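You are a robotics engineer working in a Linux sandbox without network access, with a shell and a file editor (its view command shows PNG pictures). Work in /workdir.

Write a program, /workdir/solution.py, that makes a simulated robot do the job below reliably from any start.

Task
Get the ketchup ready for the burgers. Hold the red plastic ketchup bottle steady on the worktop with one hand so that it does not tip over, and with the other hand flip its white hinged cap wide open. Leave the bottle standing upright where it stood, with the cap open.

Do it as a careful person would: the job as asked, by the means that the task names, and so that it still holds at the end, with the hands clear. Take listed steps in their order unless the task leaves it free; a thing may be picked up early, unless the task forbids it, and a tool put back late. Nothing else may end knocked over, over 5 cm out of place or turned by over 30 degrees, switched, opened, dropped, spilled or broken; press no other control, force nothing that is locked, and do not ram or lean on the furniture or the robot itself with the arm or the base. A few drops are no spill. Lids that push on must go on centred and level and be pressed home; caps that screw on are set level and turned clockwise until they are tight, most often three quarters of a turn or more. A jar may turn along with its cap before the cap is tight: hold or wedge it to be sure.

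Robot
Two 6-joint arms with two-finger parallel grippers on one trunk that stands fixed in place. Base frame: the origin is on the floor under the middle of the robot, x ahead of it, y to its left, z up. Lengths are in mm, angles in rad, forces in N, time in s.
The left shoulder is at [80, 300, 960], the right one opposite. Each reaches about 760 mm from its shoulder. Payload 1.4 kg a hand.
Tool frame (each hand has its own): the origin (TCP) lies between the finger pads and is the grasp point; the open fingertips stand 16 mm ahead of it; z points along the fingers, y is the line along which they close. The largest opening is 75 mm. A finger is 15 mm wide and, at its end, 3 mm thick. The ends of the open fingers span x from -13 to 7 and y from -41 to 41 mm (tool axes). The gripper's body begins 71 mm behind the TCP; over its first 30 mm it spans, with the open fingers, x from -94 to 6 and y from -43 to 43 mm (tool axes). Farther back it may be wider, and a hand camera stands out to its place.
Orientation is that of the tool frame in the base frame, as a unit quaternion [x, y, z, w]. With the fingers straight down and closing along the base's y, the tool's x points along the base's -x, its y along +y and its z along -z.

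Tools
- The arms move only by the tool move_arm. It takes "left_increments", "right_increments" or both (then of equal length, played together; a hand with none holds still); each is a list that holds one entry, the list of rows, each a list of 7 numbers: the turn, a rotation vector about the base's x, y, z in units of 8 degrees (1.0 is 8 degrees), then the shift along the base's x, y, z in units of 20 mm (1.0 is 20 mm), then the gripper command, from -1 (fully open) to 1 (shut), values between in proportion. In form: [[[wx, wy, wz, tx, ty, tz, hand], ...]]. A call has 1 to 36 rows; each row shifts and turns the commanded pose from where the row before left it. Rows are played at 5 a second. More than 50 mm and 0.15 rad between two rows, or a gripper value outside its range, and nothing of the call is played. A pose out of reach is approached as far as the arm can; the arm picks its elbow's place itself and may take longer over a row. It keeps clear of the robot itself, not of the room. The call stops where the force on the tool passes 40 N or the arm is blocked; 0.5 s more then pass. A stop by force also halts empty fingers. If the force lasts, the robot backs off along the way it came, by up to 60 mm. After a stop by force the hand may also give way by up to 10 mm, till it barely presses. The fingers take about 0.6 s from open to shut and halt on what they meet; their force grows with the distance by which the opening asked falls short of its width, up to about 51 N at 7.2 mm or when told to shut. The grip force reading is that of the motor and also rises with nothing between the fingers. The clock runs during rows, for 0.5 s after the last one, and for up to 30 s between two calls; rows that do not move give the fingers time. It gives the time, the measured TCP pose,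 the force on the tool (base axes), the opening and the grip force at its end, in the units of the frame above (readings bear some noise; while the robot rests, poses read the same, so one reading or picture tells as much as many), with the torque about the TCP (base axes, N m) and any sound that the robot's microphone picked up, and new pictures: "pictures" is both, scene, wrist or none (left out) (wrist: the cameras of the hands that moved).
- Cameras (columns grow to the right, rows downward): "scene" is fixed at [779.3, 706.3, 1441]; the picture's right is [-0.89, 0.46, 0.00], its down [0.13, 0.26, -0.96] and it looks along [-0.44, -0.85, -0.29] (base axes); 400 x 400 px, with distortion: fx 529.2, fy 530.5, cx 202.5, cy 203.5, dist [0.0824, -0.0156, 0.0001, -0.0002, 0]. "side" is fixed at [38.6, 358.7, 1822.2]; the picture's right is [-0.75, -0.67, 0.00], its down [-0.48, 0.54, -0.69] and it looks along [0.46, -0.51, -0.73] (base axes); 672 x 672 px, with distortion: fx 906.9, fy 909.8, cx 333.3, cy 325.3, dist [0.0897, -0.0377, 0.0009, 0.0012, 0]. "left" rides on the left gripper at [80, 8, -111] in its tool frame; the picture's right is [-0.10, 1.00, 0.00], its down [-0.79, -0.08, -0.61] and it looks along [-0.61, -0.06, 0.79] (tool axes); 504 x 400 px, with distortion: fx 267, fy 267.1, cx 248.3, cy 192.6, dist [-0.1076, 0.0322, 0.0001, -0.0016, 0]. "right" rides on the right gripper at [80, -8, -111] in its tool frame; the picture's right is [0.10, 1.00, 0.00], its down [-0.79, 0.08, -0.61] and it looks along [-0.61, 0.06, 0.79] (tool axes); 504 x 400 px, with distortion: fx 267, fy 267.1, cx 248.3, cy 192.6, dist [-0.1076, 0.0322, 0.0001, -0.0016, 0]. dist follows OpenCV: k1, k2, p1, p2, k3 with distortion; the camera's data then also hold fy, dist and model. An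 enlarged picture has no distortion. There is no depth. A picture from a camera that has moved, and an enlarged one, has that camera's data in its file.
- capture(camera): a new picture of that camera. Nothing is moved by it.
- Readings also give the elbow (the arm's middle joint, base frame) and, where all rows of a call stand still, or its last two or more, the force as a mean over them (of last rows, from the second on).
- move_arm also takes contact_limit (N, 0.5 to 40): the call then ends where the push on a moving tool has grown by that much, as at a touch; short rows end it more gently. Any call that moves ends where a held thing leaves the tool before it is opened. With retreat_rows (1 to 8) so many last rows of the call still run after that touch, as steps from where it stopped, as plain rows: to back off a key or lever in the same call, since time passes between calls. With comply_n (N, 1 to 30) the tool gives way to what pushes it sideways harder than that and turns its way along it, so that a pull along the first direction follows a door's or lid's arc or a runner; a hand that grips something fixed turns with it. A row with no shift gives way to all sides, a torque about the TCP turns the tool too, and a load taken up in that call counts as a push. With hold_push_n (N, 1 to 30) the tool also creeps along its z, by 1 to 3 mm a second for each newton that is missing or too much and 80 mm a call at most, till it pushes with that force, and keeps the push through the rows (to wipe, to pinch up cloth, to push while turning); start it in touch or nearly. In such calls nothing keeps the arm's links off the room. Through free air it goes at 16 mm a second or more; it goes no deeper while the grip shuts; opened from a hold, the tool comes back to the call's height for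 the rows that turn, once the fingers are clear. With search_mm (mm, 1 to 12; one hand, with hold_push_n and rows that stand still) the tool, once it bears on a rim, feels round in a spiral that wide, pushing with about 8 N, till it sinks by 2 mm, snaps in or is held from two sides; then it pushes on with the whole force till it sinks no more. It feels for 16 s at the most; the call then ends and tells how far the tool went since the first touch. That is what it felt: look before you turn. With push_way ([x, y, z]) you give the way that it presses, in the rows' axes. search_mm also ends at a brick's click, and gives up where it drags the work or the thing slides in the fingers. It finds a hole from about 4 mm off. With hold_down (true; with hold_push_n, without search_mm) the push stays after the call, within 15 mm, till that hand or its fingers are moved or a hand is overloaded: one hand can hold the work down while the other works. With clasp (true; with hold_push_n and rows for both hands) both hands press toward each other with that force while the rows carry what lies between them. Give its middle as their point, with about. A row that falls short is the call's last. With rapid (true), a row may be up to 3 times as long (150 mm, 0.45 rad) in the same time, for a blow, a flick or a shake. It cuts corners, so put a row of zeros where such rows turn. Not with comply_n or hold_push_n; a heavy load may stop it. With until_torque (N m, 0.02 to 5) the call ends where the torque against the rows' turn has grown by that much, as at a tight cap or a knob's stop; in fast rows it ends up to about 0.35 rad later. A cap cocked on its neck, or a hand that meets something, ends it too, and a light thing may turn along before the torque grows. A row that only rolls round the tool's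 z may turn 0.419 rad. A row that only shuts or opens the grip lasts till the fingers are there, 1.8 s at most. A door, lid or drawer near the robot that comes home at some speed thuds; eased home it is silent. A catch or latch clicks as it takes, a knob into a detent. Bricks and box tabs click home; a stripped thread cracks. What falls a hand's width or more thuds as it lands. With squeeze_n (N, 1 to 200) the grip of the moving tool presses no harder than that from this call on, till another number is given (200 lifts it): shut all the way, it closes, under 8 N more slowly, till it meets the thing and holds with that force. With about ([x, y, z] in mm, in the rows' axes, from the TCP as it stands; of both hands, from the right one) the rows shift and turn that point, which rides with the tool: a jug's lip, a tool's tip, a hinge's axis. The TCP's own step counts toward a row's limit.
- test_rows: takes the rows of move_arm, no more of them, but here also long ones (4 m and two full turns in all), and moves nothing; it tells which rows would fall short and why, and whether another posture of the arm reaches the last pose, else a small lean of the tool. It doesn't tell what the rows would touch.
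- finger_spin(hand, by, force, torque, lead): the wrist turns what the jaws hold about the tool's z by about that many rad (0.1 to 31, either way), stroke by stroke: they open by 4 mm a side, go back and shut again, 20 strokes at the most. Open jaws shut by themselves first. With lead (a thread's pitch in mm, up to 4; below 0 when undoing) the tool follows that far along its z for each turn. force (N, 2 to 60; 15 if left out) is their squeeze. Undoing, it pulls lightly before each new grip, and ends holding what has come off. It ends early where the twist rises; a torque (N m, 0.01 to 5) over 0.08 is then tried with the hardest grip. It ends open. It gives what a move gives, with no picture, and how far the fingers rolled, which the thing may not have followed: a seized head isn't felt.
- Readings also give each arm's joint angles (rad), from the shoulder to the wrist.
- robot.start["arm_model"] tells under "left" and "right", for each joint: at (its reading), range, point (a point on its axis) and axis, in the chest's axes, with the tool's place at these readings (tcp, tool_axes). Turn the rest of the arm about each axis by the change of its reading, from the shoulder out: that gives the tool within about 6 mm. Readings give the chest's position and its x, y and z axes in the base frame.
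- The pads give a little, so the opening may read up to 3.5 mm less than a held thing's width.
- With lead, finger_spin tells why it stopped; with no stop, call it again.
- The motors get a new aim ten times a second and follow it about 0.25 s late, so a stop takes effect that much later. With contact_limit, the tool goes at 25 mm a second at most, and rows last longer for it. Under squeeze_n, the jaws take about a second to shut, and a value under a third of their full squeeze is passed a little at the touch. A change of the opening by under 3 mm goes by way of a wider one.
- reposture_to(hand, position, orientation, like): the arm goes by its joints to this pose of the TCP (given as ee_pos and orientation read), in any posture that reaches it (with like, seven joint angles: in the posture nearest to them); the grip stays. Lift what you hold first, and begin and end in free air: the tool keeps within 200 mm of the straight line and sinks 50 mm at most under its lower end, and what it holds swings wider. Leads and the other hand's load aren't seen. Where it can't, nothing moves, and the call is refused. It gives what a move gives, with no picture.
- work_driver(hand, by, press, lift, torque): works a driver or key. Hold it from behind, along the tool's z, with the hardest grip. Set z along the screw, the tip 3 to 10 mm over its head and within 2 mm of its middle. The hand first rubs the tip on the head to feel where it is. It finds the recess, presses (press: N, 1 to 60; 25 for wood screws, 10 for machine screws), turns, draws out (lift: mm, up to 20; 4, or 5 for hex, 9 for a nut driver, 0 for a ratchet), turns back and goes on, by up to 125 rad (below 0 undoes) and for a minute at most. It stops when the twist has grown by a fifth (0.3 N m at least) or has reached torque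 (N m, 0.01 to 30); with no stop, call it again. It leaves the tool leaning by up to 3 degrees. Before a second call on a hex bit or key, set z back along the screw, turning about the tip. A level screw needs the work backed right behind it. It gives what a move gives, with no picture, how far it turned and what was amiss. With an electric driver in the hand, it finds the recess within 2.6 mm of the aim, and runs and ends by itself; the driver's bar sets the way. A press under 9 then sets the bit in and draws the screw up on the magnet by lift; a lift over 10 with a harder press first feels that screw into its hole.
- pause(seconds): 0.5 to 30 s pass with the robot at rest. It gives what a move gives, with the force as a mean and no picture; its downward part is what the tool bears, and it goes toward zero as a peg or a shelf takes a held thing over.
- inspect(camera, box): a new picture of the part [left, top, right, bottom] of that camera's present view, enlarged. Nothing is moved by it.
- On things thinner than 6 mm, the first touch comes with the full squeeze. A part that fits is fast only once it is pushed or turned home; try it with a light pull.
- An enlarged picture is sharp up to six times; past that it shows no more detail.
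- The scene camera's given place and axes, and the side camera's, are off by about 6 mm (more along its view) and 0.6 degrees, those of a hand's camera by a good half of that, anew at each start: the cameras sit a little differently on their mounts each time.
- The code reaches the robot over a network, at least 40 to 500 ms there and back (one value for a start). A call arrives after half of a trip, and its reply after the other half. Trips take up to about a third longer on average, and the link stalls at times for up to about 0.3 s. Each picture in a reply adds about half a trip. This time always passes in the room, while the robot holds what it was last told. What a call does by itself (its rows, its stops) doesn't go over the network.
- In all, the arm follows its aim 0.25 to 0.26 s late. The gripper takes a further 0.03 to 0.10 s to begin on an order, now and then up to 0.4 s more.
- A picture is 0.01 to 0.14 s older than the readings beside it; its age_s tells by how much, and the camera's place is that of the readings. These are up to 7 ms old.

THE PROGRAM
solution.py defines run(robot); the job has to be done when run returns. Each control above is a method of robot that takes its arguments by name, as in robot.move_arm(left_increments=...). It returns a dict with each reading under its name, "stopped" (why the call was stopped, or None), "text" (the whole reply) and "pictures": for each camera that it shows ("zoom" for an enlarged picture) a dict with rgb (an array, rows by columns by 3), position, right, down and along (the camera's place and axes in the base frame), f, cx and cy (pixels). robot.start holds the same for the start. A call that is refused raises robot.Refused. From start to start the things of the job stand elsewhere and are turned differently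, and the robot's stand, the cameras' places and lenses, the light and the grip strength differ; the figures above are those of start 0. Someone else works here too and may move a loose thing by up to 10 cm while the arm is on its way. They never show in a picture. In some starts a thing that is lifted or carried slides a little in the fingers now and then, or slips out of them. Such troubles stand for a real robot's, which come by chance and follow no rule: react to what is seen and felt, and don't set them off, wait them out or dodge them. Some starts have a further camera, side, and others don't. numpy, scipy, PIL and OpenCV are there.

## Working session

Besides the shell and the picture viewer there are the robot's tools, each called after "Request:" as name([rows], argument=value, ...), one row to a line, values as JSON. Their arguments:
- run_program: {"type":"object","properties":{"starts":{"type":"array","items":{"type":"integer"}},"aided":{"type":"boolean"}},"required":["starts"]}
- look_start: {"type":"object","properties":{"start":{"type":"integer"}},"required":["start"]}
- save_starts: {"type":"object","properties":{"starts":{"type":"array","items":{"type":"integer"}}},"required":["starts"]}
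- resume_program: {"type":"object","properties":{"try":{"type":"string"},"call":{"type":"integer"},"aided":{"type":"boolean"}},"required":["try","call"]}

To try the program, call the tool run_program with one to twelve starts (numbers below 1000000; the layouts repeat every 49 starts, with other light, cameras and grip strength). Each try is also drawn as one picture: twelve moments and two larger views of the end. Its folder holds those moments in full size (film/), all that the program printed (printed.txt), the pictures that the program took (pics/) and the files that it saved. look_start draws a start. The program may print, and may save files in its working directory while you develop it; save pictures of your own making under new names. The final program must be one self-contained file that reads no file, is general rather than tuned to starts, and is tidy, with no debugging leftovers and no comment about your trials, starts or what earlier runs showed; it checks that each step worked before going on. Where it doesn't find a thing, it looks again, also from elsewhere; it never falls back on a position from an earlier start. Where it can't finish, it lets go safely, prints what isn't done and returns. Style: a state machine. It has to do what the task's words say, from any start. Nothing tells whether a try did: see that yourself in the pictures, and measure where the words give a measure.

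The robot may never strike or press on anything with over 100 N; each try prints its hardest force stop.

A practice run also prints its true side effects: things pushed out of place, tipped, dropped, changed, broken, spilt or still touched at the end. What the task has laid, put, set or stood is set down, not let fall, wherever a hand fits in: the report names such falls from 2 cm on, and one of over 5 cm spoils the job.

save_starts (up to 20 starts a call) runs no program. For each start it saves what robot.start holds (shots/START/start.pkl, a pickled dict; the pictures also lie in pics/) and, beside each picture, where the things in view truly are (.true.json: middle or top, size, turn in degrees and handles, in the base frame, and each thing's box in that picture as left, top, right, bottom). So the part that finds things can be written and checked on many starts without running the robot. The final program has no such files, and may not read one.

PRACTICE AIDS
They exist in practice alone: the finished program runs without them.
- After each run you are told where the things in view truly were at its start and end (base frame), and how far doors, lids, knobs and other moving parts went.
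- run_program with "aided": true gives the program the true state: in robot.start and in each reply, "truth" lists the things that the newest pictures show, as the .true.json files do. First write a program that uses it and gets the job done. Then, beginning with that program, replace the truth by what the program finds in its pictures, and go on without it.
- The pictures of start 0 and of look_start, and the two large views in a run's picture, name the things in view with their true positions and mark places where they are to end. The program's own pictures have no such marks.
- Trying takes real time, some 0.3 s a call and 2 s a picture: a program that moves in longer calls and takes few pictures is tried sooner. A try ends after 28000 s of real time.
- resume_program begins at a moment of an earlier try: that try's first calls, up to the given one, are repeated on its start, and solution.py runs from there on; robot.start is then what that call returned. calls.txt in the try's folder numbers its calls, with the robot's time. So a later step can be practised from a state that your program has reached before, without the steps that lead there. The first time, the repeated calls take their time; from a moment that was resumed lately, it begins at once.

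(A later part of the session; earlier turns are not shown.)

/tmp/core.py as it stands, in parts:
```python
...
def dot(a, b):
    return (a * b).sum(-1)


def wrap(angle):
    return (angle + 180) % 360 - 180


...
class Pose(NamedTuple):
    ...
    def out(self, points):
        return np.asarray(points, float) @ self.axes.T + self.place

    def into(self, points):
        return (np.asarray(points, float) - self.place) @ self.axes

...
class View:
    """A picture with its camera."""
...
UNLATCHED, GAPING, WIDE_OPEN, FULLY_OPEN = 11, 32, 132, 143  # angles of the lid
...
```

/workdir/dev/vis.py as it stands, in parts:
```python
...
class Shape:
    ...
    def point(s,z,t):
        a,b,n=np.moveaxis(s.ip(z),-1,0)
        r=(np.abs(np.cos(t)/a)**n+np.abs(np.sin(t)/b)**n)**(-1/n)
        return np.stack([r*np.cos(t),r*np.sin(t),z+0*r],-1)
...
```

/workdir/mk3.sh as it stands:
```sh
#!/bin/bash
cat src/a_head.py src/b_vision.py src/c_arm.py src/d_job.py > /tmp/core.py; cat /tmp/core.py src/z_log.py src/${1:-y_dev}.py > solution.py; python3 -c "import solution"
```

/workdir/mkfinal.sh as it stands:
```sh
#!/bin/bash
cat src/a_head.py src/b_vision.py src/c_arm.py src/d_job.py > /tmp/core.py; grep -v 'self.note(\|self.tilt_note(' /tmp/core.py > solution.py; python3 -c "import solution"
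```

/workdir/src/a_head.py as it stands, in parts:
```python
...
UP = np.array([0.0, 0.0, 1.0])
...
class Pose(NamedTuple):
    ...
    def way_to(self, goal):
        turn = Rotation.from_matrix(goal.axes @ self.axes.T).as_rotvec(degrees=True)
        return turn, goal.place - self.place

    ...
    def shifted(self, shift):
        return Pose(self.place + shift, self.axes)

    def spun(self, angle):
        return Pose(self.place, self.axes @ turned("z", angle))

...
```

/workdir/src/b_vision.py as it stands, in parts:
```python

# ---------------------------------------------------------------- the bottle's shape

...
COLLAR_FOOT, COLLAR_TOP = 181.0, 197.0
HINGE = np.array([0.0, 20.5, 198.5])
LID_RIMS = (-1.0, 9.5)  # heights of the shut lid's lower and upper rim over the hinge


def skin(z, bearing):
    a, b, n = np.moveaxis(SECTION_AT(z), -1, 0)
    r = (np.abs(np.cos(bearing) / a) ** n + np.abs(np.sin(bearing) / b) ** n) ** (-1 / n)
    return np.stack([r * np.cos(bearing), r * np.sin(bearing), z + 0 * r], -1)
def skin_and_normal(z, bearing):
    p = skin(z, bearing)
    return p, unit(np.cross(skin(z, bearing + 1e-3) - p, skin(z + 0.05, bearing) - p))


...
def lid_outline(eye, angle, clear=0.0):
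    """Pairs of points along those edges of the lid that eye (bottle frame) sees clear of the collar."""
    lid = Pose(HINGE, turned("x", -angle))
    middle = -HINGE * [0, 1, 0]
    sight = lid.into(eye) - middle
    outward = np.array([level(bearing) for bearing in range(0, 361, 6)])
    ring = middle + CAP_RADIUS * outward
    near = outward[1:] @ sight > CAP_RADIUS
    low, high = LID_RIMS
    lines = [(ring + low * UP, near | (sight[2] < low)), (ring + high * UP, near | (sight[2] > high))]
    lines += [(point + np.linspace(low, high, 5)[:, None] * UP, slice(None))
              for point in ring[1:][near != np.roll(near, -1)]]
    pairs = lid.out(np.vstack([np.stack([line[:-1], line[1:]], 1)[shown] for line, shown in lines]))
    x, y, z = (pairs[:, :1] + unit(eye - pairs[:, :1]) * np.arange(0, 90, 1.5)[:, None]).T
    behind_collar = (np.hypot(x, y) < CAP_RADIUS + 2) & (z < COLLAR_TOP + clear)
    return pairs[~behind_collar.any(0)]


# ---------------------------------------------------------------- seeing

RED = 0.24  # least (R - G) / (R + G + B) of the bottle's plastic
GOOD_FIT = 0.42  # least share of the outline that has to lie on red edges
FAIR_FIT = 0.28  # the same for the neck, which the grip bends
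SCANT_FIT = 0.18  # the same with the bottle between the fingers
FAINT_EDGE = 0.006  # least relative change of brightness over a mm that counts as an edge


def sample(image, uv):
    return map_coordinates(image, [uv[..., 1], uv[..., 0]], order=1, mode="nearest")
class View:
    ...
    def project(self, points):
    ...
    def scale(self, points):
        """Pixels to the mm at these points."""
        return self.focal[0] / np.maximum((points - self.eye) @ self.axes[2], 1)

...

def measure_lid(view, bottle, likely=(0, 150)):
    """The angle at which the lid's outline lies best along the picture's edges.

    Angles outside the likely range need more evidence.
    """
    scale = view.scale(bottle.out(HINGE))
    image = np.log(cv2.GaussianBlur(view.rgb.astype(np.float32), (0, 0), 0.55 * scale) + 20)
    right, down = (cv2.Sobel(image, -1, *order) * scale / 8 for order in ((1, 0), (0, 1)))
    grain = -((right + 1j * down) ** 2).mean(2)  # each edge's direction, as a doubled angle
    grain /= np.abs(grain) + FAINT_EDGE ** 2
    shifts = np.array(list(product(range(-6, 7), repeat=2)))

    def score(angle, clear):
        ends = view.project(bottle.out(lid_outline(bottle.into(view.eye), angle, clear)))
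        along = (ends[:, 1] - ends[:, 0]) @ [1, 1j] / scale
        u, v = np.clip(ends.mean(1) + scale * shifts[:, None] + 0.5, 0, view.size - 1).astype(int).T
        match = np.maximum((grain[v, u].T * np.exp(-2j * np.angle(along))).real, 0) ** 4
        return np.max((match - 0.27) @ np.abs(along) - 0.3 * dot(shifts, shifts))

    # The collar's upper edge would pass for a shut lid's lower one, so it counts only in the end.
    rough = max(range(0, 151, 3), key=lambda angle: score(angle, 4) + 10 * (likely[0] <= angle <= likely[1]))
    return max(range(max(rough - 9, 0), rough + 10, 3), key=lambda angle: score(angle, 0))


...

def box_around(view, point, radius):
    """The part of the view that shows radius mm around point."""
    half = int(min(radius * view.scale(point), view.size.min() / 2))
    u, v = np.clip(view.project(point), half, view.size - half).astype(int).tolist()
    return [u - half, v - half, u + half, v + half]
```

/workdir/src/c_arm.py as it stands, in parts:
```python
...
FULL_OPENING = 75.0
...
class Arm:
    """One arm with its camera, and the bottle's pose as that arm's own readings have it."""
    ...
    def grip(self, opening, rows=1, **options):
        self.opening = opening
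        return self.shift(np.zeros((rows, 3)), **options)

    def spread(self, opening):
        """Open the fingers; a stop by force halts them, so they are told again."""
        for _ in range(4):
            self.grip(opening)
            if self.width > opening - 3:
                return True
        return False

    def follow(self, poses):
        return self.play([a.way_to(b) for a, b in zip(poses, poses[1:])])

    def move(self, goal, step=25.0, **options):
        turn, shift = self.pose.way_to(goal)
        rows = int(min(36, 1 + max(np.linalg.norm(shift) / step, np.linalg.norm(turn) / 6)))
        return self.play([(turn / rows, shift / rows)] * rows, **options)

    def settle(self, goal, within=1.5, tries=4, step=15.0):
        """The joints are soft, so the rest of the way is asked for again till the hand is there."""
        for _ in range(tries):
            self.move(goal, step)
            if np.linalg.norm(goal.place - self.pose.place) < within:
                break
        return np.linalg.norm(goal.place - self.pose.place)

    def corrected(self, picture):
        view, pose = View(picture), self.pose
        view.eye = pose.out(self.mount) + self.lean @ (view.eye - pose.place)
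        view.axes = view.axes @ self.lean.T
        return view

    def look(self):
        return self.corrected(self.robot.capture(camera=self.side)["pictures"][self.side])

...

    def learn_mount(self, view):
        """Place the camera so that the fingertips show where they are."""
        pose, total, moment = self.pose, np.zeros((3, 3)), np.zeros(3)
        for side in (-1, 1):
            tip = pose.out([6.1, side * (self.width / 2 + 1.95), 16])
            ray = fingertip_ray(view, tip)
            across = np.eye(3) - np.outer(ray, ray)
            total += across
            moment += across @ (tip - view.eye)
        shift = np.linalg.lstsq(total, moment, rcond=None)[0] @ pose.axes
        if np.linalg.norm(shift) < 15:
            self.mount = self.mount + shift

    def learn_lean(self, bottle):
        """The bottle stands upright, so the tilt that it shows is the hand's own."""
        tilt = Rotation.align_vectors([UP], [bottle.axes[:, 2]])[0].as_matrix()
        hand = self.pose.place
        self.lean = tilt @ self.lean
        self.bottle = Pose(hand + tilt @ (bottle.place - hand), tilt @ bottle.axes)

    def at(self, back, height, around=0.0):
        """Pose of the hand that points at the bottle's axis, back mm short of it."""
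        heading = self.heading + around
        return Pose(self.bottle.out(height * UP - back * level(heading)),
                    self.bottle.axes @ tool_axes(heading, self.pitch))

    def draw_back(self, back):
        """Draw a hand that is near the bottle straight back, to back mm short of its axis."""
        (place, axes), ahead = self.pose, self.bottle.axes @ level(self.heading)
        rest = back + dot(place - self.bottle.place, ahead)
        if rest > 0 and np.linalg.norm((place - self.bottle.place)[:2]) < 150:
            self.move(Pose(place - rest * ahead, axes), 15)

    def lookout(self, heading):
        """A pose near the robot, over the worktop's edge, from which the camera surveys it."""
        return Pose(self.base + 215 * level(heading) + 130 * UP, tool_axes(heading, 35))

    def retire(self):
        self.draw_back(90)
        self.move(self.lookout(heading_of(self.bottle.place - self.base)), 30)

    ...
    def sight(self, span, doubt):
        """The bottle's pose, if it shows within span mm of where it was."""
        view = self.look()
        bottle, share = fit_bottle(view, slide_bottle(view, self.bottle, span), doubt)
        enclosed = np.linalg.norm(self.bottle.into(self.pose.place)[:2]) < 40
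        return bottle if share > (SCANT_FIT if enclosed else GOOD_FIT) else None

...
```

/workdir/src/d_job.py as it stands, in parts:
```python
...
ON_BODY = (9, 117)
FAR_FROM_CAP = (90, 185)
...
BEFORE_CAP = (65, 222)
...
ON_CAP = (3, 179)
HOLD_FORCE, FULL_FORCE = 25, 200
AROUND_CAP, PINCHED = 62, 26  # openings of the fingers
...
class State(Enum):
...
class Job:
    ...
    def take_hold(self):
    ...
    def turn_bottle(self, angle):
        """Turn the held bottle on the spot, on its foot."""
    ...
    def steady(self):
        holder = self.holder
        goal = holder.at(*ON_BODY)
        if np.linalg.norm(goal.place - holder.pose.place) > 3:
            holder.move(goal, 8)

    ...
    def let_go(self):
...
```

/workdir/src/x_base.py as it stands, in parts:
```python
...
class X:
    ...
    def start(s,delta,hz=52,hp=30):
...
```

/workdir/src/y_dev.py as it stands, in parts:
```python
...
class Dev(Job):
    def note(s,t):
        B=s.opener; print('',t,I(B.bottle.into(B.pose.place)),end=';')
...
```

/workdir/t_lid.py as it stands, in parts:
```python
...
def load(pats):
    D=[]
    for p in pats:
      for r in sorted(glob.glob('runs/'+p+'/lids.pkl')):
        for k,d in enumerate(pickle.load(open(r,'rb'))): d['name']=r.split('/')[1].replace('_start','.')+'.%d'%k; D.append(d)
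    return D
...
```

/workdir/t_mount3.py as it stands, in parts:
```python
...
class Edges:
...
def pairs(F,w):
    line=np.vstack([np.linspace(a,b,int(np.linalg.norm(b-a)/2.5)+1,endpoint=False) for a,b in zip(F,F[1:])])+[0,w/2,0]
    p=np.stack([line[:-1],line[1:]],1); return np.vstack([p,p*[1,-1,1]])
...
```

```bash
cd /workdir; cat src/d_job.py
```

```text
# ---------------------------------------------------------------- the job

# places of a hand: mm short of the bottle's axis, and height over the worktop
FAR_FROM_BODY = (115, 145)
BEFORE_BODY = (70, 122)
ON_BODY = (9, 117)
FAR_FROM_CAP = (90, 185)
CLEAR_OF_CAP = (90, 245)
BEFORE_CAP = (65, 222)
BESIDE_CAP = (45, 182)
ON_CAP = (3, 179)

HOLD_FORCE, FULL_FORCE = 25, 200
AROUND_CAP, PINCHED = 62, 26  # openings of the fingers
UNLATCHED, GAPING, WIDE_OPEN, FULLY_OPEN = 11, 32, 132, 143  # angles of the lid
IN_PLACE = 20


class State(Enum):
    WAKE = auto()
    SURVEY = auto()
    PLAN = auto()
    APPROACH = auto()
    HOLD = auto()
    EXAMINE = auto()
    UNLATCH = auto()
    LIFT = auto()
    SWING = auto()
    RELEASE = auto()
    CHECK_BOTTLE = auto()
    PUT_BACK = auto()
    CHECK_CAP = auto()
    RESTART = auto()
    GIVE_UP = auto()
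    END = auto()


MOST_VISITS = {State.SURVEY: 6, State.EXAMINE: 30, State.UNLATCH: 10, State.LIFT: 12,
               State.SWING: 6, State.PUT_BACK: 2}


class Job:
    """Each state is a method that acts, checks how that went and gives the next state."""

    def __init__(self, robot):
        self.robot = robot
        readings = dict(robot.start)
        self.arms = [Arm(robot, side, readings) for side in ("left", "right")]
        self.holder = self.opener = None
        self.home = None  # where the bottle stood, as the holder sees it from afar
        self.turn_needed = self.turn_made = 0.0
        self.lid_angle = 0.0
        self.lack = "the cap is not open"
        self.visits = Counter()

    def run(self):
        state = State.WAKE
        while state is not State.END:
            self.visits[state] += 1
            if self.visits[state] > MOST_VISITS.get(state, np.inf):
                state = State.GIVE_UP
            try:
                state = getattr(self, state.name.lower())()
            except self.robot.Refused as refusal:
                print(f"The robot refused a call: {refusal}")
                state = State.END if state is State.GIVE_UP else State.GIVE_UP

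    # ------------------------------------------------------------ states

    def wake(self):
        for arm in self.arms:
            arm.learn_mount(arm.corrected(self.robot.start["pictures"][arm.side]))
            place, axes = arm.pose
            outward = heading_of(place - arm.base)
            rise = max(arm.base[2] + 40 - place[2], 0)
            arm.move(Pose(place + rise * UP - 20 * level(outward), axes), 40)
            arm.move(arm.lookout(outward), 40)
        return State.SURVEY

    def survey(self):
        """Each arm finds the bottle with its own camera, as the arms' readings do not agree."""
        place, evidence = self.rough_place(), []
        for arm in self.arms:
            inward = -30 * np.sign(arm.base[1])
            evidence.append(arm.seek(inward if place is None else heading_of(place - arm.base)))
            if evidence[-1] is None:
                self.lack = "no upright ketchup bottle is in sight, so its cap was not opened"
                return State.SURVEY
            place = arm.bottle.place
        surer = self.arms[int(np.argmax(evidence))].bottle
        for arm in self.arms:
            if abs(wrap(arm.bottle.yaw - surer.yaw)) > 90:
                arm.bottle = arm.bottle.spun(180)
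        return State.PLAN

    def plan(self):
        choices = [(arms, turn, aside, pitch)
                   for arms in (self.arms, self.arms[::-1]) for pitch in (0, 10, 20)
                   for aside in range(30, 111, 10) for turn in range(-15, min(aside + 31, 71), 5)]
        self.assign(*min(choices, key=self.awkwardness))
        return State.APPROACH

    def approach(self):
        holder, opener = self.holder, self.opener
        self.lack = "no hold was got on the bottle, so its cap was not opened"
        if not opener.come_to(FAR_FROM_CAP):
            return State.RESTART
        opener.move(opener.at(*CLEAR_OF_CAP))
        if not holder.come_to(FAR_FROM_BODY):
            return State.RESTART
        self.home = holder.bottle.place
        return State.HOLD

    def hold(self):
        if not self.take_hold():
            return State.RESTART
        self.turn_bottle(self.turn_needed)
        return State.EXAMINE

    def examine(self):
        """Check the hold, measure the lid's angle and choose the stroke that suits it."""
        opener = self.opener
        if not self.holding():
            return State.RESTART
        self.steady()
        opener.opening = FULL_OPENING
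        opener.settle(opener.at(*BEFORE_CAP), 5, 2)
        view = opener.track_neck() or opener.track_neck(60)
        if view is None:
            opener.move(opener.at(*FAR_FROM_CAP))
            return State.EXAMINE if opener.track_neck(60) else State.RESTART
        self.read_lid(opener, view)
        if self.lid_angle < UNLATCHED and self.visits[State.UNLATCH] <= self.visits[State.LIFT]:
            return State.UNLATCH
        if self.lid_angle < GAPING:
            return State.LIFT
        enough = FULLY_OPEN if self.visits[State.SWING] < 3 else WIDE_OPEN
        return State.SWING if self.lid_angle < enough else State.RELEASE

    def unlatch(self):
        """Pinch the collar under the lid and slide up, so that the pads push the lid off its catch."""
        opener = self.opener
        opener.opening = AROUND_CAP
        opener.settle(opener.at(*BESIDE_CAP), 3, 2)
        opener.track_neck()
        opener.settle(opener.at(*ON_CAP), 2, 3)
        self.note('H')
        opener.opening = PINCHED
        opener.shift([0 * UP] * 2 + [15 * UP] * 3, squeeze_n=FULL_FORCE)
        opener.opening = AROUND_CAP
        opener.shift([15 * UP])
        opener.spread(AROUND_CAP)
        self.note('')
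        opener.draw_back(BEFORE_CAP[0])
        return State.EXAMINE

    def lift(self):
        """Run a fingertip up the collar's front, under the tab."""
        opener = self.opener
        opener.settle(self.fingertip_at(15, -36, 176), 3, 2)
        opener.track_neck()
        opener.settle(self.fingertip_at(-2, -22, 172), 1.5, 3)
        inward = opener.bottle.axes[:, 1]
        for _ in range(4):
            opener.shift([14 * UP + 2.5 * inward] * 2)
            if opener.pose.place[2] > self.fingertip_at(0, -20, 198).place[2]:
                break
        self.note('up')
        opener.shift([7 * UP + 8 * inward] * 3)
        opener.draw_back(BEFORE_CAP[0])
        return State.EXAMINE

    def swing(self):
        """Push the lid over with a fingertip, which passes in under its rim and over the spout."""
        opener = self.opener
        entry = np.clip(180 + 41 * np.sin(np.radians(min(self.lid_angle, 90))), 202, 212)
        for place, within in (((10, -32, entry + 2), 4), ((-3, -22, entry), 2), ((-3, -2, 212), 5),
                              ((-3, 30, 213), 4), ((-3, 48, 206), 4)):
            opener.settle(self.fingertip_at(*place), within, 2, 10)
        opener.move(self.fingertip_at(5, 15, 250))
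        opener.draw_back(BEFORE_CAP[0])
        return State.EXAMINE

    def release(self):
        self.let_go()
        return State.CHECK_BOTTLE

    def check_bottle(self):
        holder = self.holder
        holder.move(holder.at(*FAR_FROM_BODY))
        if not holder.track(40):
            found = holder.seek(heading_of(self.home - holder.base)) is not None
            if not (found and holder.come_to(FAR_FROM_BODY)):
                self.lack = "the bottle is not seen standing upright"
                return State.GIVE_UP
        away = np.linalg.norm((self.home - holder.bottle.place)[:2])
        self.lack = f"the bottle stands about {away:.0f} mm from where it stood"
        return State.PUT_BACK if away > IN_PLACE else State.CHECK_CAP

    def put_back(self):
        """Slide the bottle home, with most of its weight taken off its foot."""
        holder = self.holder
        way = (self.home - holder.bottle.place) * [1, 1, 0]
        if self.take_hold():
            holder.shift([6 * UP] * 3 + [way / 8] * 8 + [-6 * UP] * 3)
            holder.bottle = holder.bottle.shifted(way)
        return State.RELEASE

    def check_cap(self):
        holder = self.holder
        holder.settle(holder.at(*FAR_FROM_CAP), 5, 2)
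        view = holder.track_neck()
        if view is None or self.read_lid(holder, view) < WIDE_OPEN:
            return State.RESTART
        holder.retire()
        print(f"Done: the bottle stands in its place, its cap open by about {self.lid_angle} degrees.")
        return State.END

    def restart(self):
        self.let_go()
        self.holder.retire()
        return State.SURVEY

    def give_up(self):
        print(f"Not done: {self.lack}.")
        if self.holder:
            self.let_go()
            self.holder.retire()
        return State.END

    # ------------------------------------------------------------ looking and planning

    def rough_place(self):
        for camera in ("scene", "side"):
            if camera in self.robot.start["pictures"]:
                bottle = find_bottle(View(self.robot.capture(camera=camera)["pictures"][camera]), 1)
                if bottle is not None:
                    return bottle.place
        return None

    def read_lid(self, arm, view):
        likely = (0, 120) if self.lid_angle < GAPING else (GAPING, 150)
        self.lid_angle = measure_lid(view, arm.bottle, likely)
        self.lack = f"the cap is open by only about {self.lid_angle} degrees"
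        return self.lid_angle

    def assign(self, arms, turn, aside, pitch):
        """The holder faces a narrow side; the opener comes that far aside from facing the tab."""
        self.holder, self.opener = holder, opener = arms
        outward = heading_of(holder.bottle.place - holder.base)
        holder.heading = 0 if abs(wrap(holder.bottle.yaw - outward)) < 90 else 180
        self.turn_needed = -turn * np.sign(holder.base[1])
        opener.heading = 90 + aside * level(holder.heading)[0] + self.turn_needed
        holder.pitch, opener.pitch = 0, pitch

    def awkwardness(self, choice):
        """Grows as the arms near their limits or spread out toward the things at the sides."""
        self.assign(*choice)
        (holder, opener), turn, aside, pitch = choice
        cost = 0.012 * abs(turn) - 0.004 * pitch
        cost += 0.02 * max(60 - aside, 0) + (max(aside - 95, 0) / 18) ** 2
        hingeward = opener.bottle.spun(self.turn_needed).axes[:, 1]
        past_hinge = opener.at(0, 220).shifted((44 + 39 * np.sin(np.radians(aside))) * hingeward)
        for arm, pose in ((holder, holder.at(*FAR_FROM_BODY)), (holder, holder.at(*ON_BODY)),
                          (holder, holder.at(*ON_BODY, self.turn_needed)),
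                          (opener, opener.at(*FAR_FROM_CAP)), (opener, opener.at(*CLEAR_OF_CAP)),
                          (opener, opener.at(*ON_CAP)), (opener, past_hinge)):
            sprawl = abs(pose.out(WRIST_IN_TOOL)[1]) - abs(arm.base[1]) + 50
            cost += arm.strain(pose) ** 8 + (max(sprawl, 0) / 90) ** 2
        return cost

    def fingertip_at(self, short, y, height):
        """Pose of the open hand that has the lower corner of its fingertip on the tab's side there."""
        opener, side = self.opener, level(self.holder.heading)[0]
        axes = opener.at(0, 0).axes
        tip = opener.bottle.out([-short * level(opener.heading)[0], y, height])
        return Pose(tip - axes @ [6.5, side * 39, 16], axes)

    # ------------------------------------------------------------ holding

    def holding(self):
        return self.holder.opening == 0 and 25 < self.holder.width < 60

    def take_hold(self):
        holder = self.holder
        for place, span in ((BEFORE_BODY, 20), (ON_BODY, 9)):
            holder.settle(holder.at(*place), span / 5, 3)
            if not holder.track(span):
                return False
        holder.settle(holder.at(*ON_BODY))
        holder.grip(0, squeeze_n=HOLD_FORCE)
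        return self.holding()

    def turn_bottle(self, angle):
        """Turn the held bottle on the spot, on its foot."""
        holder = self.holder
        if angle:
            angles = np.linspace(0, angle, int(abs(angle) / 5) + 2)
            holder.follow([holder.at(*ON_BODY, around) for around in angles])
            misread = holder.bottle.into(holder.pose.place)[2] - ON_BODY[1]  # changes with the posture
            holder.bottle = holder.bottle.shifted(misread * UP)
        for arm in self.arms:
            arm.bottle = arm.bottle.spun(angle)
        self.opener.heading -= angle
        self.turn_made += angle
        self.steady()

    def steady(self):
        holder = self.holder
        goal = holder.at(*ON_BODY)
        if np.linalg.norm(goal.place - holder.pose.place) > 3:
            holder.move(goal, 8)

    def straighten(self):
        """Bring the holding hand over the bottle's foot, so that it does not rock when let go."""
        holder = self.holder
        for _ in range(3):
            bottle = holder.sight(9, (8, 10, 5))
            self.tilt_note(bottle)
            if bottle is None:
                return
            overhang = ON_BODY[1] * bottle.axes[:, 2] * [1, 1, 0]
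            if np.linalg.norm(overhang) < 5:
                return
            holder.shift([-overhang / 3] * 3)

    def let_go(self):
        holder, opener = self.holder, self.opener
        if opener.opening < FULL_OPENING:
            opener.spread(FULL_OPENING)
        opener.retire()
        if self.holding():
            self.turn_bottle(-self.turn_made)
            self.straighten()
            for opening in np.arange(holder.width + 4, 62, 5):
                holder.grip(opening, 2)
        self.turn_made = 0.0
        holder.spread(FULL_OPENING)
        holder.draw_back(FAR_FROM_CAP[0])


def run(robot):
    Job(robot).run()
```

```bash
cd /workdir; cat t_mount3.py; cat src/z_log.py src/y_dev.py; ls runs | tail -30
```

```text
import sys,pickle,time; sys.path.insert(0,'/tmp')
from core import *
from multiprocessing import Pool
np.set_printoptions(suppress=True,precision=2,linewidth=200)
D=pickle.load(open('/tmp/mount.pkl','rb'))
class Edges:
    def __init__(self, view, point, faint=FAINT_EDGE):
        self.size, self.scale = view.size, view.scale(point)
        image = np.log(cv2.GaussianBlur(view.rgb.astype(np.float32), (0, 0), 0.55 * self.scale) + 20)
        right, down = (cv2.Sobel(image, -1, *order) * self.scale / 8 for order in ((1, 0), (0, 1)))
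        grain = -((right + 1j * down) ** 2).mean(2)
        self.grain = grain / (np.abs(grain) + faint ** 2)
    def support(self, ends):
        along = (ends[..., 1, :] - ends[..., 0, :]) @ [1, 1j] / self.scale
        u, v = np.clip(ends.mean(-2) + 0.5, 0, self.size - 1).astype(int).T
        match = np.maximum((self.grain[v, u].T * np.exp(-2j * np.angle(along))).real, 0) ** 4
        return dot(match - 0.27, np.abs(along))
def pairs(F,w):
    line=np.vstack([np.linspace(a,b,int(np.linalg.norm(b-a)/2.5)+1,endpoint=False) for a,b in zip(F,F[1:])])+[0,w/2,0]
    p=np.stack([line[:-1],line[1:]],1); return np.vstack([p,p*[1,-1,1]])
F=np.array([[-17,.3,3.5],[-4,.3,16],[6.1,.4,16],[6.1,2.8,16],[6.1,7.3,-9],[6.1,14,-22]])
def est(a):
    i,k,F,faint,T=a; d=D[i]; rd,p=d['pics'][k]; arm=Arm(None,d['side'],rd); v=arm.corrected(p); pose=arm.pose; E=Edges(v,pose.place,faint); P=pairs(F,arm.width); m=np.zeros(3)
    for step,n in ((1.75,8),(.6,5)):
        S=m+step*np.array(list(product(range(-n,n+1),repeat=3))); s=E.support(v.project(pose.out(P-S[:,None,None]))); m=np.average(S,0,np.exp((s-s.max())/T))
    return np.r_[m,s.max()]
if __name__=='__main__':
    G=[]
    for d in D:
        if d['n']>=4:
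            for rd,p in d['pics'][::2]:
                arm=Arm(None,d['side'],rd); arm.mount=d['mount']; v=arm.corrected(p); G.append((Edges(v,arm.pose.place,.3),v,arm.pose,arm.width))
    f=lambda F:np.mean([E.support(v.project(pose.out(pairs(F,w)))) for E,v,pose,w in G]); best=f(F)
    for st in (1,.5,.5,.25,.25):
        for i in range(6):
            for s in (st,-st):
                Q=F.copy(); Q[i,1]+=s; x=f(Q)
                if x>best: best,F=x,Q
    print(F[:,1],best); del G
    with Pool() as p:
      for faint,T in ((.006,3),(.03,3),(.1,3)):
        t=time.time(); R=np.array(p.map(est,[(i,k,F,faint,T) for i in range(len(D)) for k in (0,1,2)])).reshape(len(D),3,4); ok=np.array([d['n']>=4 for d in D])
        e=R[...,:3]-np.array([d['mount'] for d in D])[:,None]; dev=np.linalg.norm(R[...,:3]-np.median(R[...,:3],1)[:,None],axis=2)
        print(faint,T,'bias',np.median(e[ok],(0,1)),'sd',e[ok,0].std(0),'dev max',np.sort(dev,0)[-3:].T.ravel(),'min support',R[...,3].min(0),'%.2fs'%((time.time()-t)*2/len(D)/3))

# ---- development harness
import pickle
np.set_printoptions(suppress=True,precision=1,linewidth=200)
class Logged:
    def __init__(s,robot): s._r=robot; s.start=robot.start; s.Refused=robot.Refused; s.log=[('start',{},robot.start)]; s.T={}; s.last={}; s.T0={}; s.note(robot.start)
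    def note(s,r):
        s.last.update({k:v for k,v in r.items() if k!='pictures'})
        for t in r.get('truth') or []: s.T[t['name'].split()[-1]]=t; s.T0.setdefault(t['name'].split()[-1],t)
    def __getattr__(s,n):
        def f(**kw):
            r=getattr(s._r,n)(**kw); s.log.append((n,kw,r)); s.note(r)
            if r.get('stopped') and 'held thing' not in r['stopped']: print(' F!' if 'force on the tool' in r['stopped'] else r['stopped'][:90],end=' ')
            return r
        return f
    def save(s): pickle.dump(s.log,open('out.pkl','wb'))
def I(v): return str([int(round(float(x))) for x in v]).replace(' ','')

SH=[]
_fit=fit_bottle
def fit_bottle(*a,**k):
    r=_fit(*a,**k); SH.append(r[1]); return r
_track=Arm.track
def track(s,span):
    ok=_track(s,span); print(' %d'%(100*SH[-1]),end=''); return ok
Arm.track=track
class Dev(Job):
    def note(s,t):
        B=s.opener; print('',t,I(B.bottle.into(B.pose.place)),end=';')
    def plan(s):
        st=super().plan(); print(s.holder.side,int(s.turn_needed),int(s.opener.heading-s.turn_needed-90),s.opener.pitch,end=':'); return st
    def tilt_note(s,b):
        T=s.robot.T; R=s.holder.bottle.axes
        if T:
            ax=np.array(T['lid']['axis']); x=-ax; top=np.array(T['lid']['pivot'])-20*unit(np.cross(UP,x)); z=unit(top-T['bottle']['centre']); print(' tilt',I(np.degrees(z@R)[:2]),end='')
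        print('/',None if b is None else I(np.degrees(b.axes[:,2]@R)[:2]),'%d'%(100*SH[-1]),end=';')
    def check_bottle(s):
        st=super().check_bottle(); r=s.robot
        print(' away',I(s.holder.bottle.place-s.home),I(np.subtract(r.T['bottle']['centre'],r.T0['bottle']['centre'])) if r.T0 else '',end=';'); return st
    def read_lid(s,arm,view):
        e=super().read_lid(arm,view); T=s.robot.T; a=T['lid']['now'] if T else -1
        print('\nLID %.0f/%s'%(a,e),'fit %d'%(100*SH[-1]),I(s.holder.bottle.into(s.holder.pose.place)),end=' ')
        s.data.append(dict(view=dict(rgb=view.rgb,position=view.eye,right=view.axes[0],down=view.axes[1],along=view.axes[2],f=view.focal[0],fy=view.focal[1],cx=view.centre[0],cy=view.centre[1]),bottle=tuple(arm.bottle),angle=a,heading=arm.heading))
        return e
    def fingertip_at(s,*p):
        if p[2]==250:
            B=s.opener; print('tip',I(B.bottle.into(B.pose.out([6.5,level(s.holder.heading)[0]*39,16]))),I(s.holder.bottle.into(s.holder.pose.place)),end='')
        return super().fingertip_at(*p)
    def restart(s): print('RESTART'); return super().restart()
def run(robot):
    r=Logged(robot); j=Dev(r); j.data=[]
    try: j.run()
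    finally: r.save(); pickle.dump(j.data,open('lids.pkl','wb'))
048_start16
048_start24
048_start31
048_start43
048_start48
048_start5
048_start7
048_start9
049_start10
049_start11
049_start15
049_start17
049_start18
049_start19
049_start20
049_start21
049_start22
049_start8
050_start1003
050_start1006
050_start1007
050_start1008
050_start1010
050_start1012
050_start1013
050_start1016
050_start1019
050_start1020
050_start1026
050_start1027
```

```bash
cd /workdir; cat t_lid3.py; cat summ.py | head -50; ls shots | wc -l
```

```text
import sys,glob,pickle,time,numpy as np
from multiprocessing import Pool
src=open('/tmp/core.py').read()
D=[]
for p in sys.argv[1].split(','):
    for r in sorted(glob.glob('runs/'+p+'/lids.pkl')):
        for k,d in enumerate(pickle.load(open(r,'rb'))):
            d['name']=r.split('/')[1].replace('_start','.')+'.%d'%k
            if d['angle']>-.5: D.append(d)
A=np.arange(0,160,3)
def one(i): d=D[i]; return G['measure_lid'](G['View'](d['view']),G['Pose'](*d['bottle']))
for subs in eval(sys.argv[2]):
    s=src.replace('rough = max(range(0, 160, 3), key=lambda angle: score(angle, 4))','S=np.array([score(angle, 4) for angle in range(0,160,3)]); rough=3*int(S.argmax())').replace('return max(range(max(rough','return S,max(range(max(rough')
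    for a,b in subs: assert a in s,a; s=s.replace(a,b)
    G={'__name__':'__main__x'}; sys.modules['__main__x']=sys.modules['__main__']; exec(s,G)
    with Pool() as p: S,e=zip(*p.map(one,range(len(D))))
    e=np.array(e); a=np.array([d['angle'] for d in D]); err=e-a
    mar=np.array([s[abs(A-x)<=15].max()-s[abs(A-x)>20].max() for s,x in zip(S,a)])
    print(subs,len(D),'shut',np.bincount(e[a<3]//3),'low',[(int(x),int(y)) for x,y in zip(a,e) if 3<=x<20],'wide',np.percentile(e[a>149],[0,5,50,100]),'bad',[(D[i]['name'],int(a[i]),int(e[i])) for i in np.nonzero(abs(err)>11)[0]],'margin',[(D[i]['name'],int(a[i]),int(mar[i])) for i in np.argsort(mar)[:6]])
    S=np.array(S); w=S[:,A>=132].max(1); print('wide score when wide',np.sort(w[a>135])[:8].round(),'when shut',np.sort(w[a<3])[-8:].round(),'shut minus wide',np.sort((S[:,A<10].max(1)-w)[a<3])[:5].round(),'wide minus shut',np.sort((w-S[:,A<10].max(1))[a>135])[:5].round())
    print([(D[i]['name'],int(A[A>20][S[i][A>20].argmax()])) for i in np.argsort(mar)[:12] if a[i]<3])
import pickle,numpy as np,json,glob,os
np.set_printoptions(suppress=True,precision=1,linewidth=200)
for i in sorted(int(x) for x in os.listdir('shots')):
    s=pickle.load(open(f'shots/{i}/start.pkl','rb'))
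    t=json.load(open(f'shots/{i}/pics/000_scene.true.json'))['things']
    b=[x for x in t if x['name'].endswith('bottle')][0]; l=[x for x in t if 'lid' in x['name']][0]
    h=np.array(l['handles'][0])-np.array(l['pivot'])
    print(i,b['centre'][:2],b['size'],b['yaw'],b['foot_top_z'],'lidz',l['centre'][2],l['pivot'][2],'tab %.0f %.0f'%(np.degrees(np.arctan2(h[1],h[0])),np.linalg.norm(h)),'side' in s['pictures'],'ch',s['chest position'][2],s['left_ee_pos'],'box' in b, [(x['name'],x['centre'][:2]) for x in t if 'ketchup' not in x['name']])
71
```

```bash
cd /workdir; cp -r src dev/src_v1; python3 - <<'E'
import re
p='src/b_vision.py'; s=open(p).read()
a=s.index('def measure_lid'); b=s.index('def box_around')
new='''class Edges:
    """The directions of a picture's edges, however faint, at the scale of a thing near point."""

    def __init__(self, view, point):
        self.size, self.scale = view.size, view.scale(point)
        smooth = cv2.GaussianBlur(view.rgb.astype(np.float32), (0, 0), 0.55 * self.scale)
        right, down = (cv2.Sobel(np.log(smooth + 20), -1, *order) * self.scale / 8
                       for order in ((1, 0), (0, 1)))
        grain = -((right + 1j * down) ** 2).mean(2)  # each edge's direction, as a doubled angle
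        self.grain = grain / (np.abs(grain) + FAINT_EDGE ** 2)

    def support(self, ends):
        """How well short lines, given by their ends in pixels, run along the edges."""
        along = (ends[..., 1, :] - ends[..., 0, :]) @ [1, 1j] / self.scale
        u, v = np.clip(ends.mean(-2) + 0.5, 0, self.size - 1).astype(int).T
        match = np.maximum((self.grain[v, u].T * np.exp(-2j * np.angle(along))).real, 0) ** 4
        return dot(match - CHANCE_MATCH, np.abs(along))


def measure_lid(view, bottle, likely):
    """The angle at which the lid's outline lies best along the picture's edges.

    Angles outside the likely range need more evidence.
    """
    edges, shifts = Edges(view, bottle.out(HINGE)), lattice(6, 2)

    def score(angle, clear):
        ends = view.project(bottle.out(lid_outline(bottle.into(view.eye), angle, clear)))
        support = edges.support(ends + edges.scale * shifts[:, None, None])
        return np.max(support - 0.3 * dot(shifts, shifts))

    # The collar's upper edge would pass for a shut lid's lower one, so it counts only in the end.
    rough = max(range(0, 151, 3), key=lambda angle: score(angle, 4) + 10 * (angle in likely))
    return max(range(max(rough - 9, 0), rough + 10, 3), key=lambda angle: score(angle, 0))


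def locate_camera(view, hand, width):
    """The shift of a hand's camera (tool axes) that makes the fingers show where they are."""
    edges, fingers, shift = Edges(view, hand.place), finger_outline(width), np.zeros(3)
    for shifts in (1.75 * lattice(8, 3), 0.6 * lattice(5, 3)):
        support = edges.support(view.project(hand.out(fingers - shift - shifts[:, None, None])))
        shift += np.average(shifts, 0, np.exp((support - support.max()) / 3))
    return shift if support.max() > CLEAR_FINGERS else None


'''
s=s[:a]+new+s[b:]
s=s.replace('''FAINT_EDGE = 0.006  # least relative change of brightness over a mm that counts as an edge
''','''FAINT_EDGE = 0.006  # least relative change of brightness over a mm that counts as an edge
CHANCE_MATCH = 0.27  # how well a line runs along edges that have nothing to do with it
CLEAR_FINGERS = 40  # least support for the fingers' outline
''')
s=s.replace('''    return pairs[~behind_collar.any(0)]

''','''    return pairs[~behind_collar.any(0)]


def finger_outline(width):
    """Pairs of points along the edges that a hand's camera sees of its fingers (tool frame)."""
    line = np.vstack([np.linspace(a, b, int(np.linalg.norm(b - a) / 2.5) + 1, endpoint=False)
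                      for a, b in zip(FINGER, FINGER[1:])]) + [0, width / 2, 0]
    return np.vstack([paired(line), paired(line * [1, -1, 1])])

''')
s=s.replace("np.vstack([np.stack([line[:-1], line[1:]], 1)[shown] for line, shown in lines])","np.vstack([paired(line)[shown] for line, shown in lines])")
s=s.replace('''over the hinge

''','''over the hinge
# corners of a finger's outline in the tool frame, with y counted from its pad
FINGER = np.array([[-17, 0.9, 3.5], [-4, 0.9, 16], [6.1, 1.0, 16], [6.1, 3.15, 16],
                   [6.1, 7.15, -9], [6.1, 11.85, -22]])

''').replace("the bottle's shape","shapes")
open(p,'w').write(s)

p='src/a_head.py'; s=open(p).read()
s=s.replace('''def wrap(angle):''','''def paired(line):
    return np.stack([line[:-1], line[1:]], 1)


def lattice(extent, dimensions):
    return np.array(list(product(range(-extent, extent + 1), repeat=dimensions)))


def wrap(angle):''')
open(p,'w').write(s)

p='src/c_arm.py'; s=open(p).read()
a=s.index('    def learn_mount'); b=s.index('    def learn_lean')
s=s[:a]+'''    def learn_mount(self, view):
        """Find where the camera sits on the hand; tells whether the fingers showed well enough."""
        shift = locate_camera(view, self.pose, self.width)
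        if shift is not None:
            self.mount = self.mount + shift
        return shift is not None

'''+s[b:]
open(p,'w').write(s)

p='src/d_job.py'; s=open(p).read()
s=s.replace('''            arm.learn_mount(arm.corrected(self.robot.start["pictures"][arm.side]))
''','''            mounted = arm.learn_mount(arm.corrected(self.robot.start["pictures"][arm.side]))
''').replace('''            arm.move(arm.lookout(outward), 40)
''','''            arm.move(arm.lookout(outward), 40)
            if not mounted:
                arm.learn_mount(arm.look())
''').replace("likely = (0, 120) if self.lid_angle < GAPING else (GAPING, 150)","likely = range(0, 121) if self.lid_angle < GAPING else range(GAPING, 151)")
open(p,'w').write(s)
E
cat src/a_head.py src/b_vision.py src/c_arm.py src/d_job.py > /tmp/core.py
cat > t_mount4.py <<'E'
import sys,pickle,time,glob; sys.path.insert(0,'/tmp')
from core import *
from multiprocessing import Pool
np.set_printoptions(suppress=True,precision=2,linewidth=200)
D=pickle.load(open('/tmp/mount.pkl','rb'))
def est(a):
    i,k=a; d=D[i]; rd,p=d['pics'][k]; arm=Arm(None,d['side'],rd); t=time.process_time(); ok=arm.learn_mount(arm.corrected(p)); return np.r_[arm.mount,ok,time.process_time()-t]
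def est2(f):
    s=pickle.load(open(f,'rb')); R=[]
    for side in('left','right'):
        arm=Arm(None,side,s); ok=arm.learn_mount(arm.corrected(s['pictures'][side])); R.append(np.r_[arm.mount,ok,arm.width])
    return R
with Pool() as p:
    R=np.array(p.map(est,[(i,k) for i in range(len(D)) for k in (0,1)])).reshape(len(D),2,5); ok=np.array([d['n']>=4 for d in D])
    e=R[...,:3]-np.array([d['mount'] for d in D])[:,None]
    print('bias',np.median(e[ok,0],0),'sd',e[ok,0].std(0),'ok',R[...,3].mean(0),'t',R[...,4].mean(),'dev',np.sort(np.linalg.norm(R[:,0,:3]-R[:,1,:3],axis=1))[-6:])
    Q=np.array(p.map(est2,glob.glob('shots/*/start.pkl'))).reshape(-1,5); print(Q.mean(0),Q.std(0),Q.min(0),Q.max(0))
E
python3 t_mount4.py
```

```text
bias [0.34 0.05 0.38] sd [0.43 0.45 0.38] ok [1. 1.] t 0.1517634034196429 dev [1.57 1.71 1.87 1.87 2.02 2.15]
[ 0.51  0.26  0.17  1.   75.01] [3.17 2.4  3.69 0.   0.16] [-7.77 -6.13 -8.87  1.   74.6 ] [ 7.42  5.33 10.33  1.   75.3 ]
```

```bash
cd /workdir; cat > t_lid4.py <<'E'
import sys,glob,pickle,time; sys.path.insert(0,'/tmp')
from core import *
from multiprocessing import Pool
D=[]
for p in sys.argv[1].split(','):
    for r in sorted(glob.glob('runs/'+p+'/lids.pkl')):
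        for k,d in enumerate(pickle.load(open(r,'rb'))):
            d['name']=r.split('/')[1].replace('_start','.')+'.%d'%k
            if d['angle']>-.5: D.append(d)
def one(i): d=D[i]; return measure_lid(View(d['view']),Pose(*d['bottle']),range(0,121) if d['angle']<100 else range(32,151))
with Pool() as p: e=np.array(p.map(one,range(len(D))))
a=np.array([d['angle'] for d in D]); err=e-a
print(len(D),'shut',np.bincount(e[a<3]//3),'wide',dict(zip(*[x.tolist() for x in np.unique(e[a>149],return_counts=True)])))
print('near',[(int(x),int(y)) for x,y in sorted(zip(a,e)) if 110<x<=149])
print('bad',[(D[i]['name'],int(a[i]),int(e[i])) for i in np.nonzero(abs(err)>11)[0]])
E
ls runs/*/lids.pkl | cut -d/ -f2 | cut -d_ -f1 | uniq -c; time python3 t_lid4.py '04[4-9]*'
```

```text
      6 035
      8 036
      4 037
      8 038
      2 039
      6 040
     12 041
      8 042
     10 043
     10 044
      8 045
      6 046
     10 047
      8 048
     10 049
248 shut [53 27  1  1] wide {144: 4, 147: 15, 150: 46, 153: 12, 156: 1}
near [(111, 120), (120, 129), (127, 126), (138, 138), (138, 144), (138, 144), (142, 144), (142, 144), (142, 147)]
bad [('044.28.0', 53, 39)]
real	0m17.049s
user	0m31.700s
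sys	0m1.292s
```

```bash
cd /workdir; python3 - <<'E'
p='src/d_job.py'; s=open(p).read()
def rep(a,b):
    global s
    assert s.count(a)==1,(a,s.count(a)); s=s.replace(a,b)
rep("11, 32, 132, 143","11, 32, 132, 146")
rep("IN_PLACE = 20\n","IN_PLACE = 20  # how far from where it stood the bottle may be left\n")
rep('''        if not self.take_hold():
            return State.RESTART
        self.turn_bottle(self.turn_needed)
        return State.EXAMINE
''','''        """Grip the bottle's body and turn its tab toward the other hand."""
        if not self.take_hold():
            return State.RESTART
        self.lack = "the bottle could not be turned for its cap to be opened"
        return State.EXAMINE if self.turn_bottle(self.turn_needed) else State.RESTART
''')
rep('''        opener.settle(opener.at(*ON_CAP), 2, 3)
        self.note('H')
        opener.opening = PINCHED
        opener.shift([0 * UP] * 2 + [15 * UP] * 3, squeeze_n=FULL_FORCE)
        opener.opening = AROUND_CAP
        opener.shift([15 * UP])
        opener.spread(AROUND_CAP)
        self.note('')
        opener.draw_back(BEFORE_CAP[0])
''','''        if opener.settle(opener.at(*ON_CAP), 2, 3) < 12:
            self.note('H')
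            opener.opening = PINCHED
            opener.shift([0 * UP] * 2 + [15 * UP] * 3, squeeze_n=FULL_FORCE)
            opener.opening = AROUND_CAP
            opener.shift([15 * UP])
            if not opener.spread(AROUND_CAP):
                self.lack = "the fingers did not come off the cap, which is not wide open"
                return State.GIVE_UP
        self.note('')
        opener.draw_back(BEFORE_CAP[0])
''')
rep('''        for place, within in (((10, -32, entry + 2), 4), ((-3, -22, entry), 2), ((-3, -2, 212), 5),
                              ((-3, 30, 213), 4), ((-3, 48, 206), 4)):
''','''        finish = 202 if self.lid_angle > 120 else 206
        for place, within in (((10, -32, entry + 2), 4), ((-3, -22, entry), 2), ((-3, -2, 212), 5),
                              ((-3, 30, 213), 4), ((-3, 48, finish), 4)):
''')
rep('''        self.let_go()
        return State.CHECK_BOTTLE
''','''        self.lack = "the fingers did not come off the bottle"
        return State.CHECK_BOTTLE if self.let_go() else State.GIVE_UP
''')
rep('''        self.let_go()
        self.holder.retire()
        return State.SURVEY
''','''        if not self.let_go():
            return State.GIVE_UP
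        self.holder.retire()
        return State.SURVEY
''')
rep('''        if self.holder:
            self.let_go()
            self.holder.retire()
''','''        if self.holder and self.let_go():
            self.holder.retire()
''')
a=s.index('    def turn_bottle'); b=s.index('    def steady')
s=s[:a]+'''    def turn_bottle(self, goal):
        """Turn the held bottle on its foot, to goal degrees from how it stood; tells if it did."""
        holder = self.holder
        for _ in range(3):
            rest = goal - self.turn_made
            if abs(rest) < 8:
                return True
            angles = np.linspace(0, rest, int(abs(rest) / 5) + 2)
            holder.follow([holder.at(*ON_BODY, around) for around in angles])
            turn, shift = holder.at(*ON_BODY).way_to(holder.pose)
            holder.bottle = holder.bottle.shifted(shift * UP)  # heights read anew in a new posture
            for arm in self.arms:
                arm.bottle = arm.bottle.spun(turn[2])
            self.opener.heading -= turn[2]
            self.turn_made += turn[2]
            self.note('turn %d/%d' % (turn[2], rest))
            self.steady()
        return abs(goal - self.turn_made) < 20

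'''+s[b:]
rep('''    def let_go(self):
''','''    def let_go(self):
        """Take both hands off the bottle, gently; tells whether it stands free."""
''')
rep('''        if opener.opening < FULL_OPENING:
            opener.spread(FULL_OPENING)
        opener.retire()
''','''        if opener.opening < FULL_OPENING and not opener.spread(FULL_OPENING):
            return False
        opener.retire()
''')
rep("self.turn_bottle(-self.turn_made)","self.turn_bottle(0)")
rep('''        holder.spread(FULL_OPENING)
        holder.draw_back(FAR_FROM_CAP[0])
''','''        if not holder.spread(FULL_OPENING):
            return False
        holder.draw_back(FAR_FROM_CAP[0])
        return True
''')
open(p,'w').write(s)
E
sed -i "s/B=s.opener; print('',t,I(B.bottle.into(B.pose.place)),end=';')/B=s.opener; print('',t,'' if 'turn' in t else I(B.bottle.into(B.pose.place)),end=';')/" src/y_dev.py
./mkfinal.sh; awk 'length>100{print FILENAME":"FNR": "$0}' src/a_head.py src/b_vision.py src/c_arm.py src/d_job.py
```

```text
src/b_vision.py:56: SKIN = skin_and_normal(np.arange(3, COLLAR_FOOT, 2.0)[:, None], np.linspace(0, 2 * np.pi, 121)[None])
src/b_vision.py:93:     """Pairs of points along those edges of the lid that eye (bottle frame) sees clear of the collar."""
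src/b_vision.py:101:     lines = [(ring + low * UP, near | (sight[2] < low)), (ring + high * UP, near | (sight[2] > high))]
src/c_arm.py:168:         """Follow the neck, which gives way when the bottle is held; gives the close view or None."""
src/c_arm.py:176:         self.bottle = self.bottle.shifted(bottle.out(COLLAR_FOOT * UP) - self.bottle.out(COLLAR_FOOT * UP))
src/d_job.py:145:         """Pinch the collar under the lid and slide up, so that the pads push the lid off its catch."""
src/d_job.py:223:         print(f"Done: the bottle stands in its place, its cap open by about {self.lid_angle} degrees.")
src/d_job.py:280:         """Pose of the open hand that has the lower corner of its fingertip on the tab's side there."""
```

```bash
cd /workdir; python3 - <<'E'
def edit(p,pairs):
    s=open(p).read()
    for a,b in pairs:
        assert s.count(a)==1,(a,s.count(a)); s=s.replace(a,b)
    open(p,'w').write(s)
edit('src/b_vision.py',[
("SKIN = skin_and_normal(np.arange(3, COLLAR_FOOT, 2.0)[:, None], np.linspace(0, 2 * np.pi, 121)[None])","SKIN = skin_and_normal(np.arange(3, COLLAR_FOOT, 2.0)[:, None], np.linspace(0, 2 * np.pi, 121))"),
("Pairs of points along those edges of the lid that eye (bottle frame) sees clear of the collar.","Pairs of points along the lid's edges that eye (bottle frame) sees clear of the collar."),
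("    lines = [(ring + low * UP, near | (sight[2] < low)), (ring + high * UP, near | (sight[2] > high))]","    lines = [(ring + low * UP, near | (sight[2] < low)),\n             (ring + high * UP, near | (sight[2] > high))]"),
])
edit('src/c_arm.py',[
("Follow the neck, which gives way when the bottle is held; gives the close view or None.","Follow the neck, which bends when the bottle is held; gives the close view or None."),
("        self.bottle = self.bottle.shifted(bottle.out(COLLAR_FOOT * UP) - self.bottle.out(COLLAR_FOOT * UP))\n","        neck = COLLAR_FOOT * UP\n        self.bottle = self.bottle.shifted(bottle.out(neck) - self.bottle.out(neck))\n"),
("        for _ in range(4):\n            self.grip(opening)","        for _ in range(6):\n            self.grip(opening)"),
])
edit('src/d_job.py',[
("Pinch the collar under the lid and slide up, so that the pads push the lid off its catch.","Pinch the collar and slide up, so that the pads push the lid off its catch."),
('f"Done: the bottle stands in its place, its cap open by about {self.lid_angle} degrees."','f"Done: the bottle stands in place, its cap about {self.lid_angle} degrees open."'),
("Pose of the open hand that has the lower corner of its fingertip on the tab's side there.","Pose of the open hand that puts the fingertip on the tab's side there."),
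('''which is not wide open"
                return State.GIVE_UP''','''which is not wide open"
                return State.RESTART'''),
])
E
./mk3.sh y_dev; awk 'length>100{print FILENAME":"FNR": "$0}' src/a_head.py src/b_vision.py src/c_arm.py src/d_job.py
```

```text
(no output)
```

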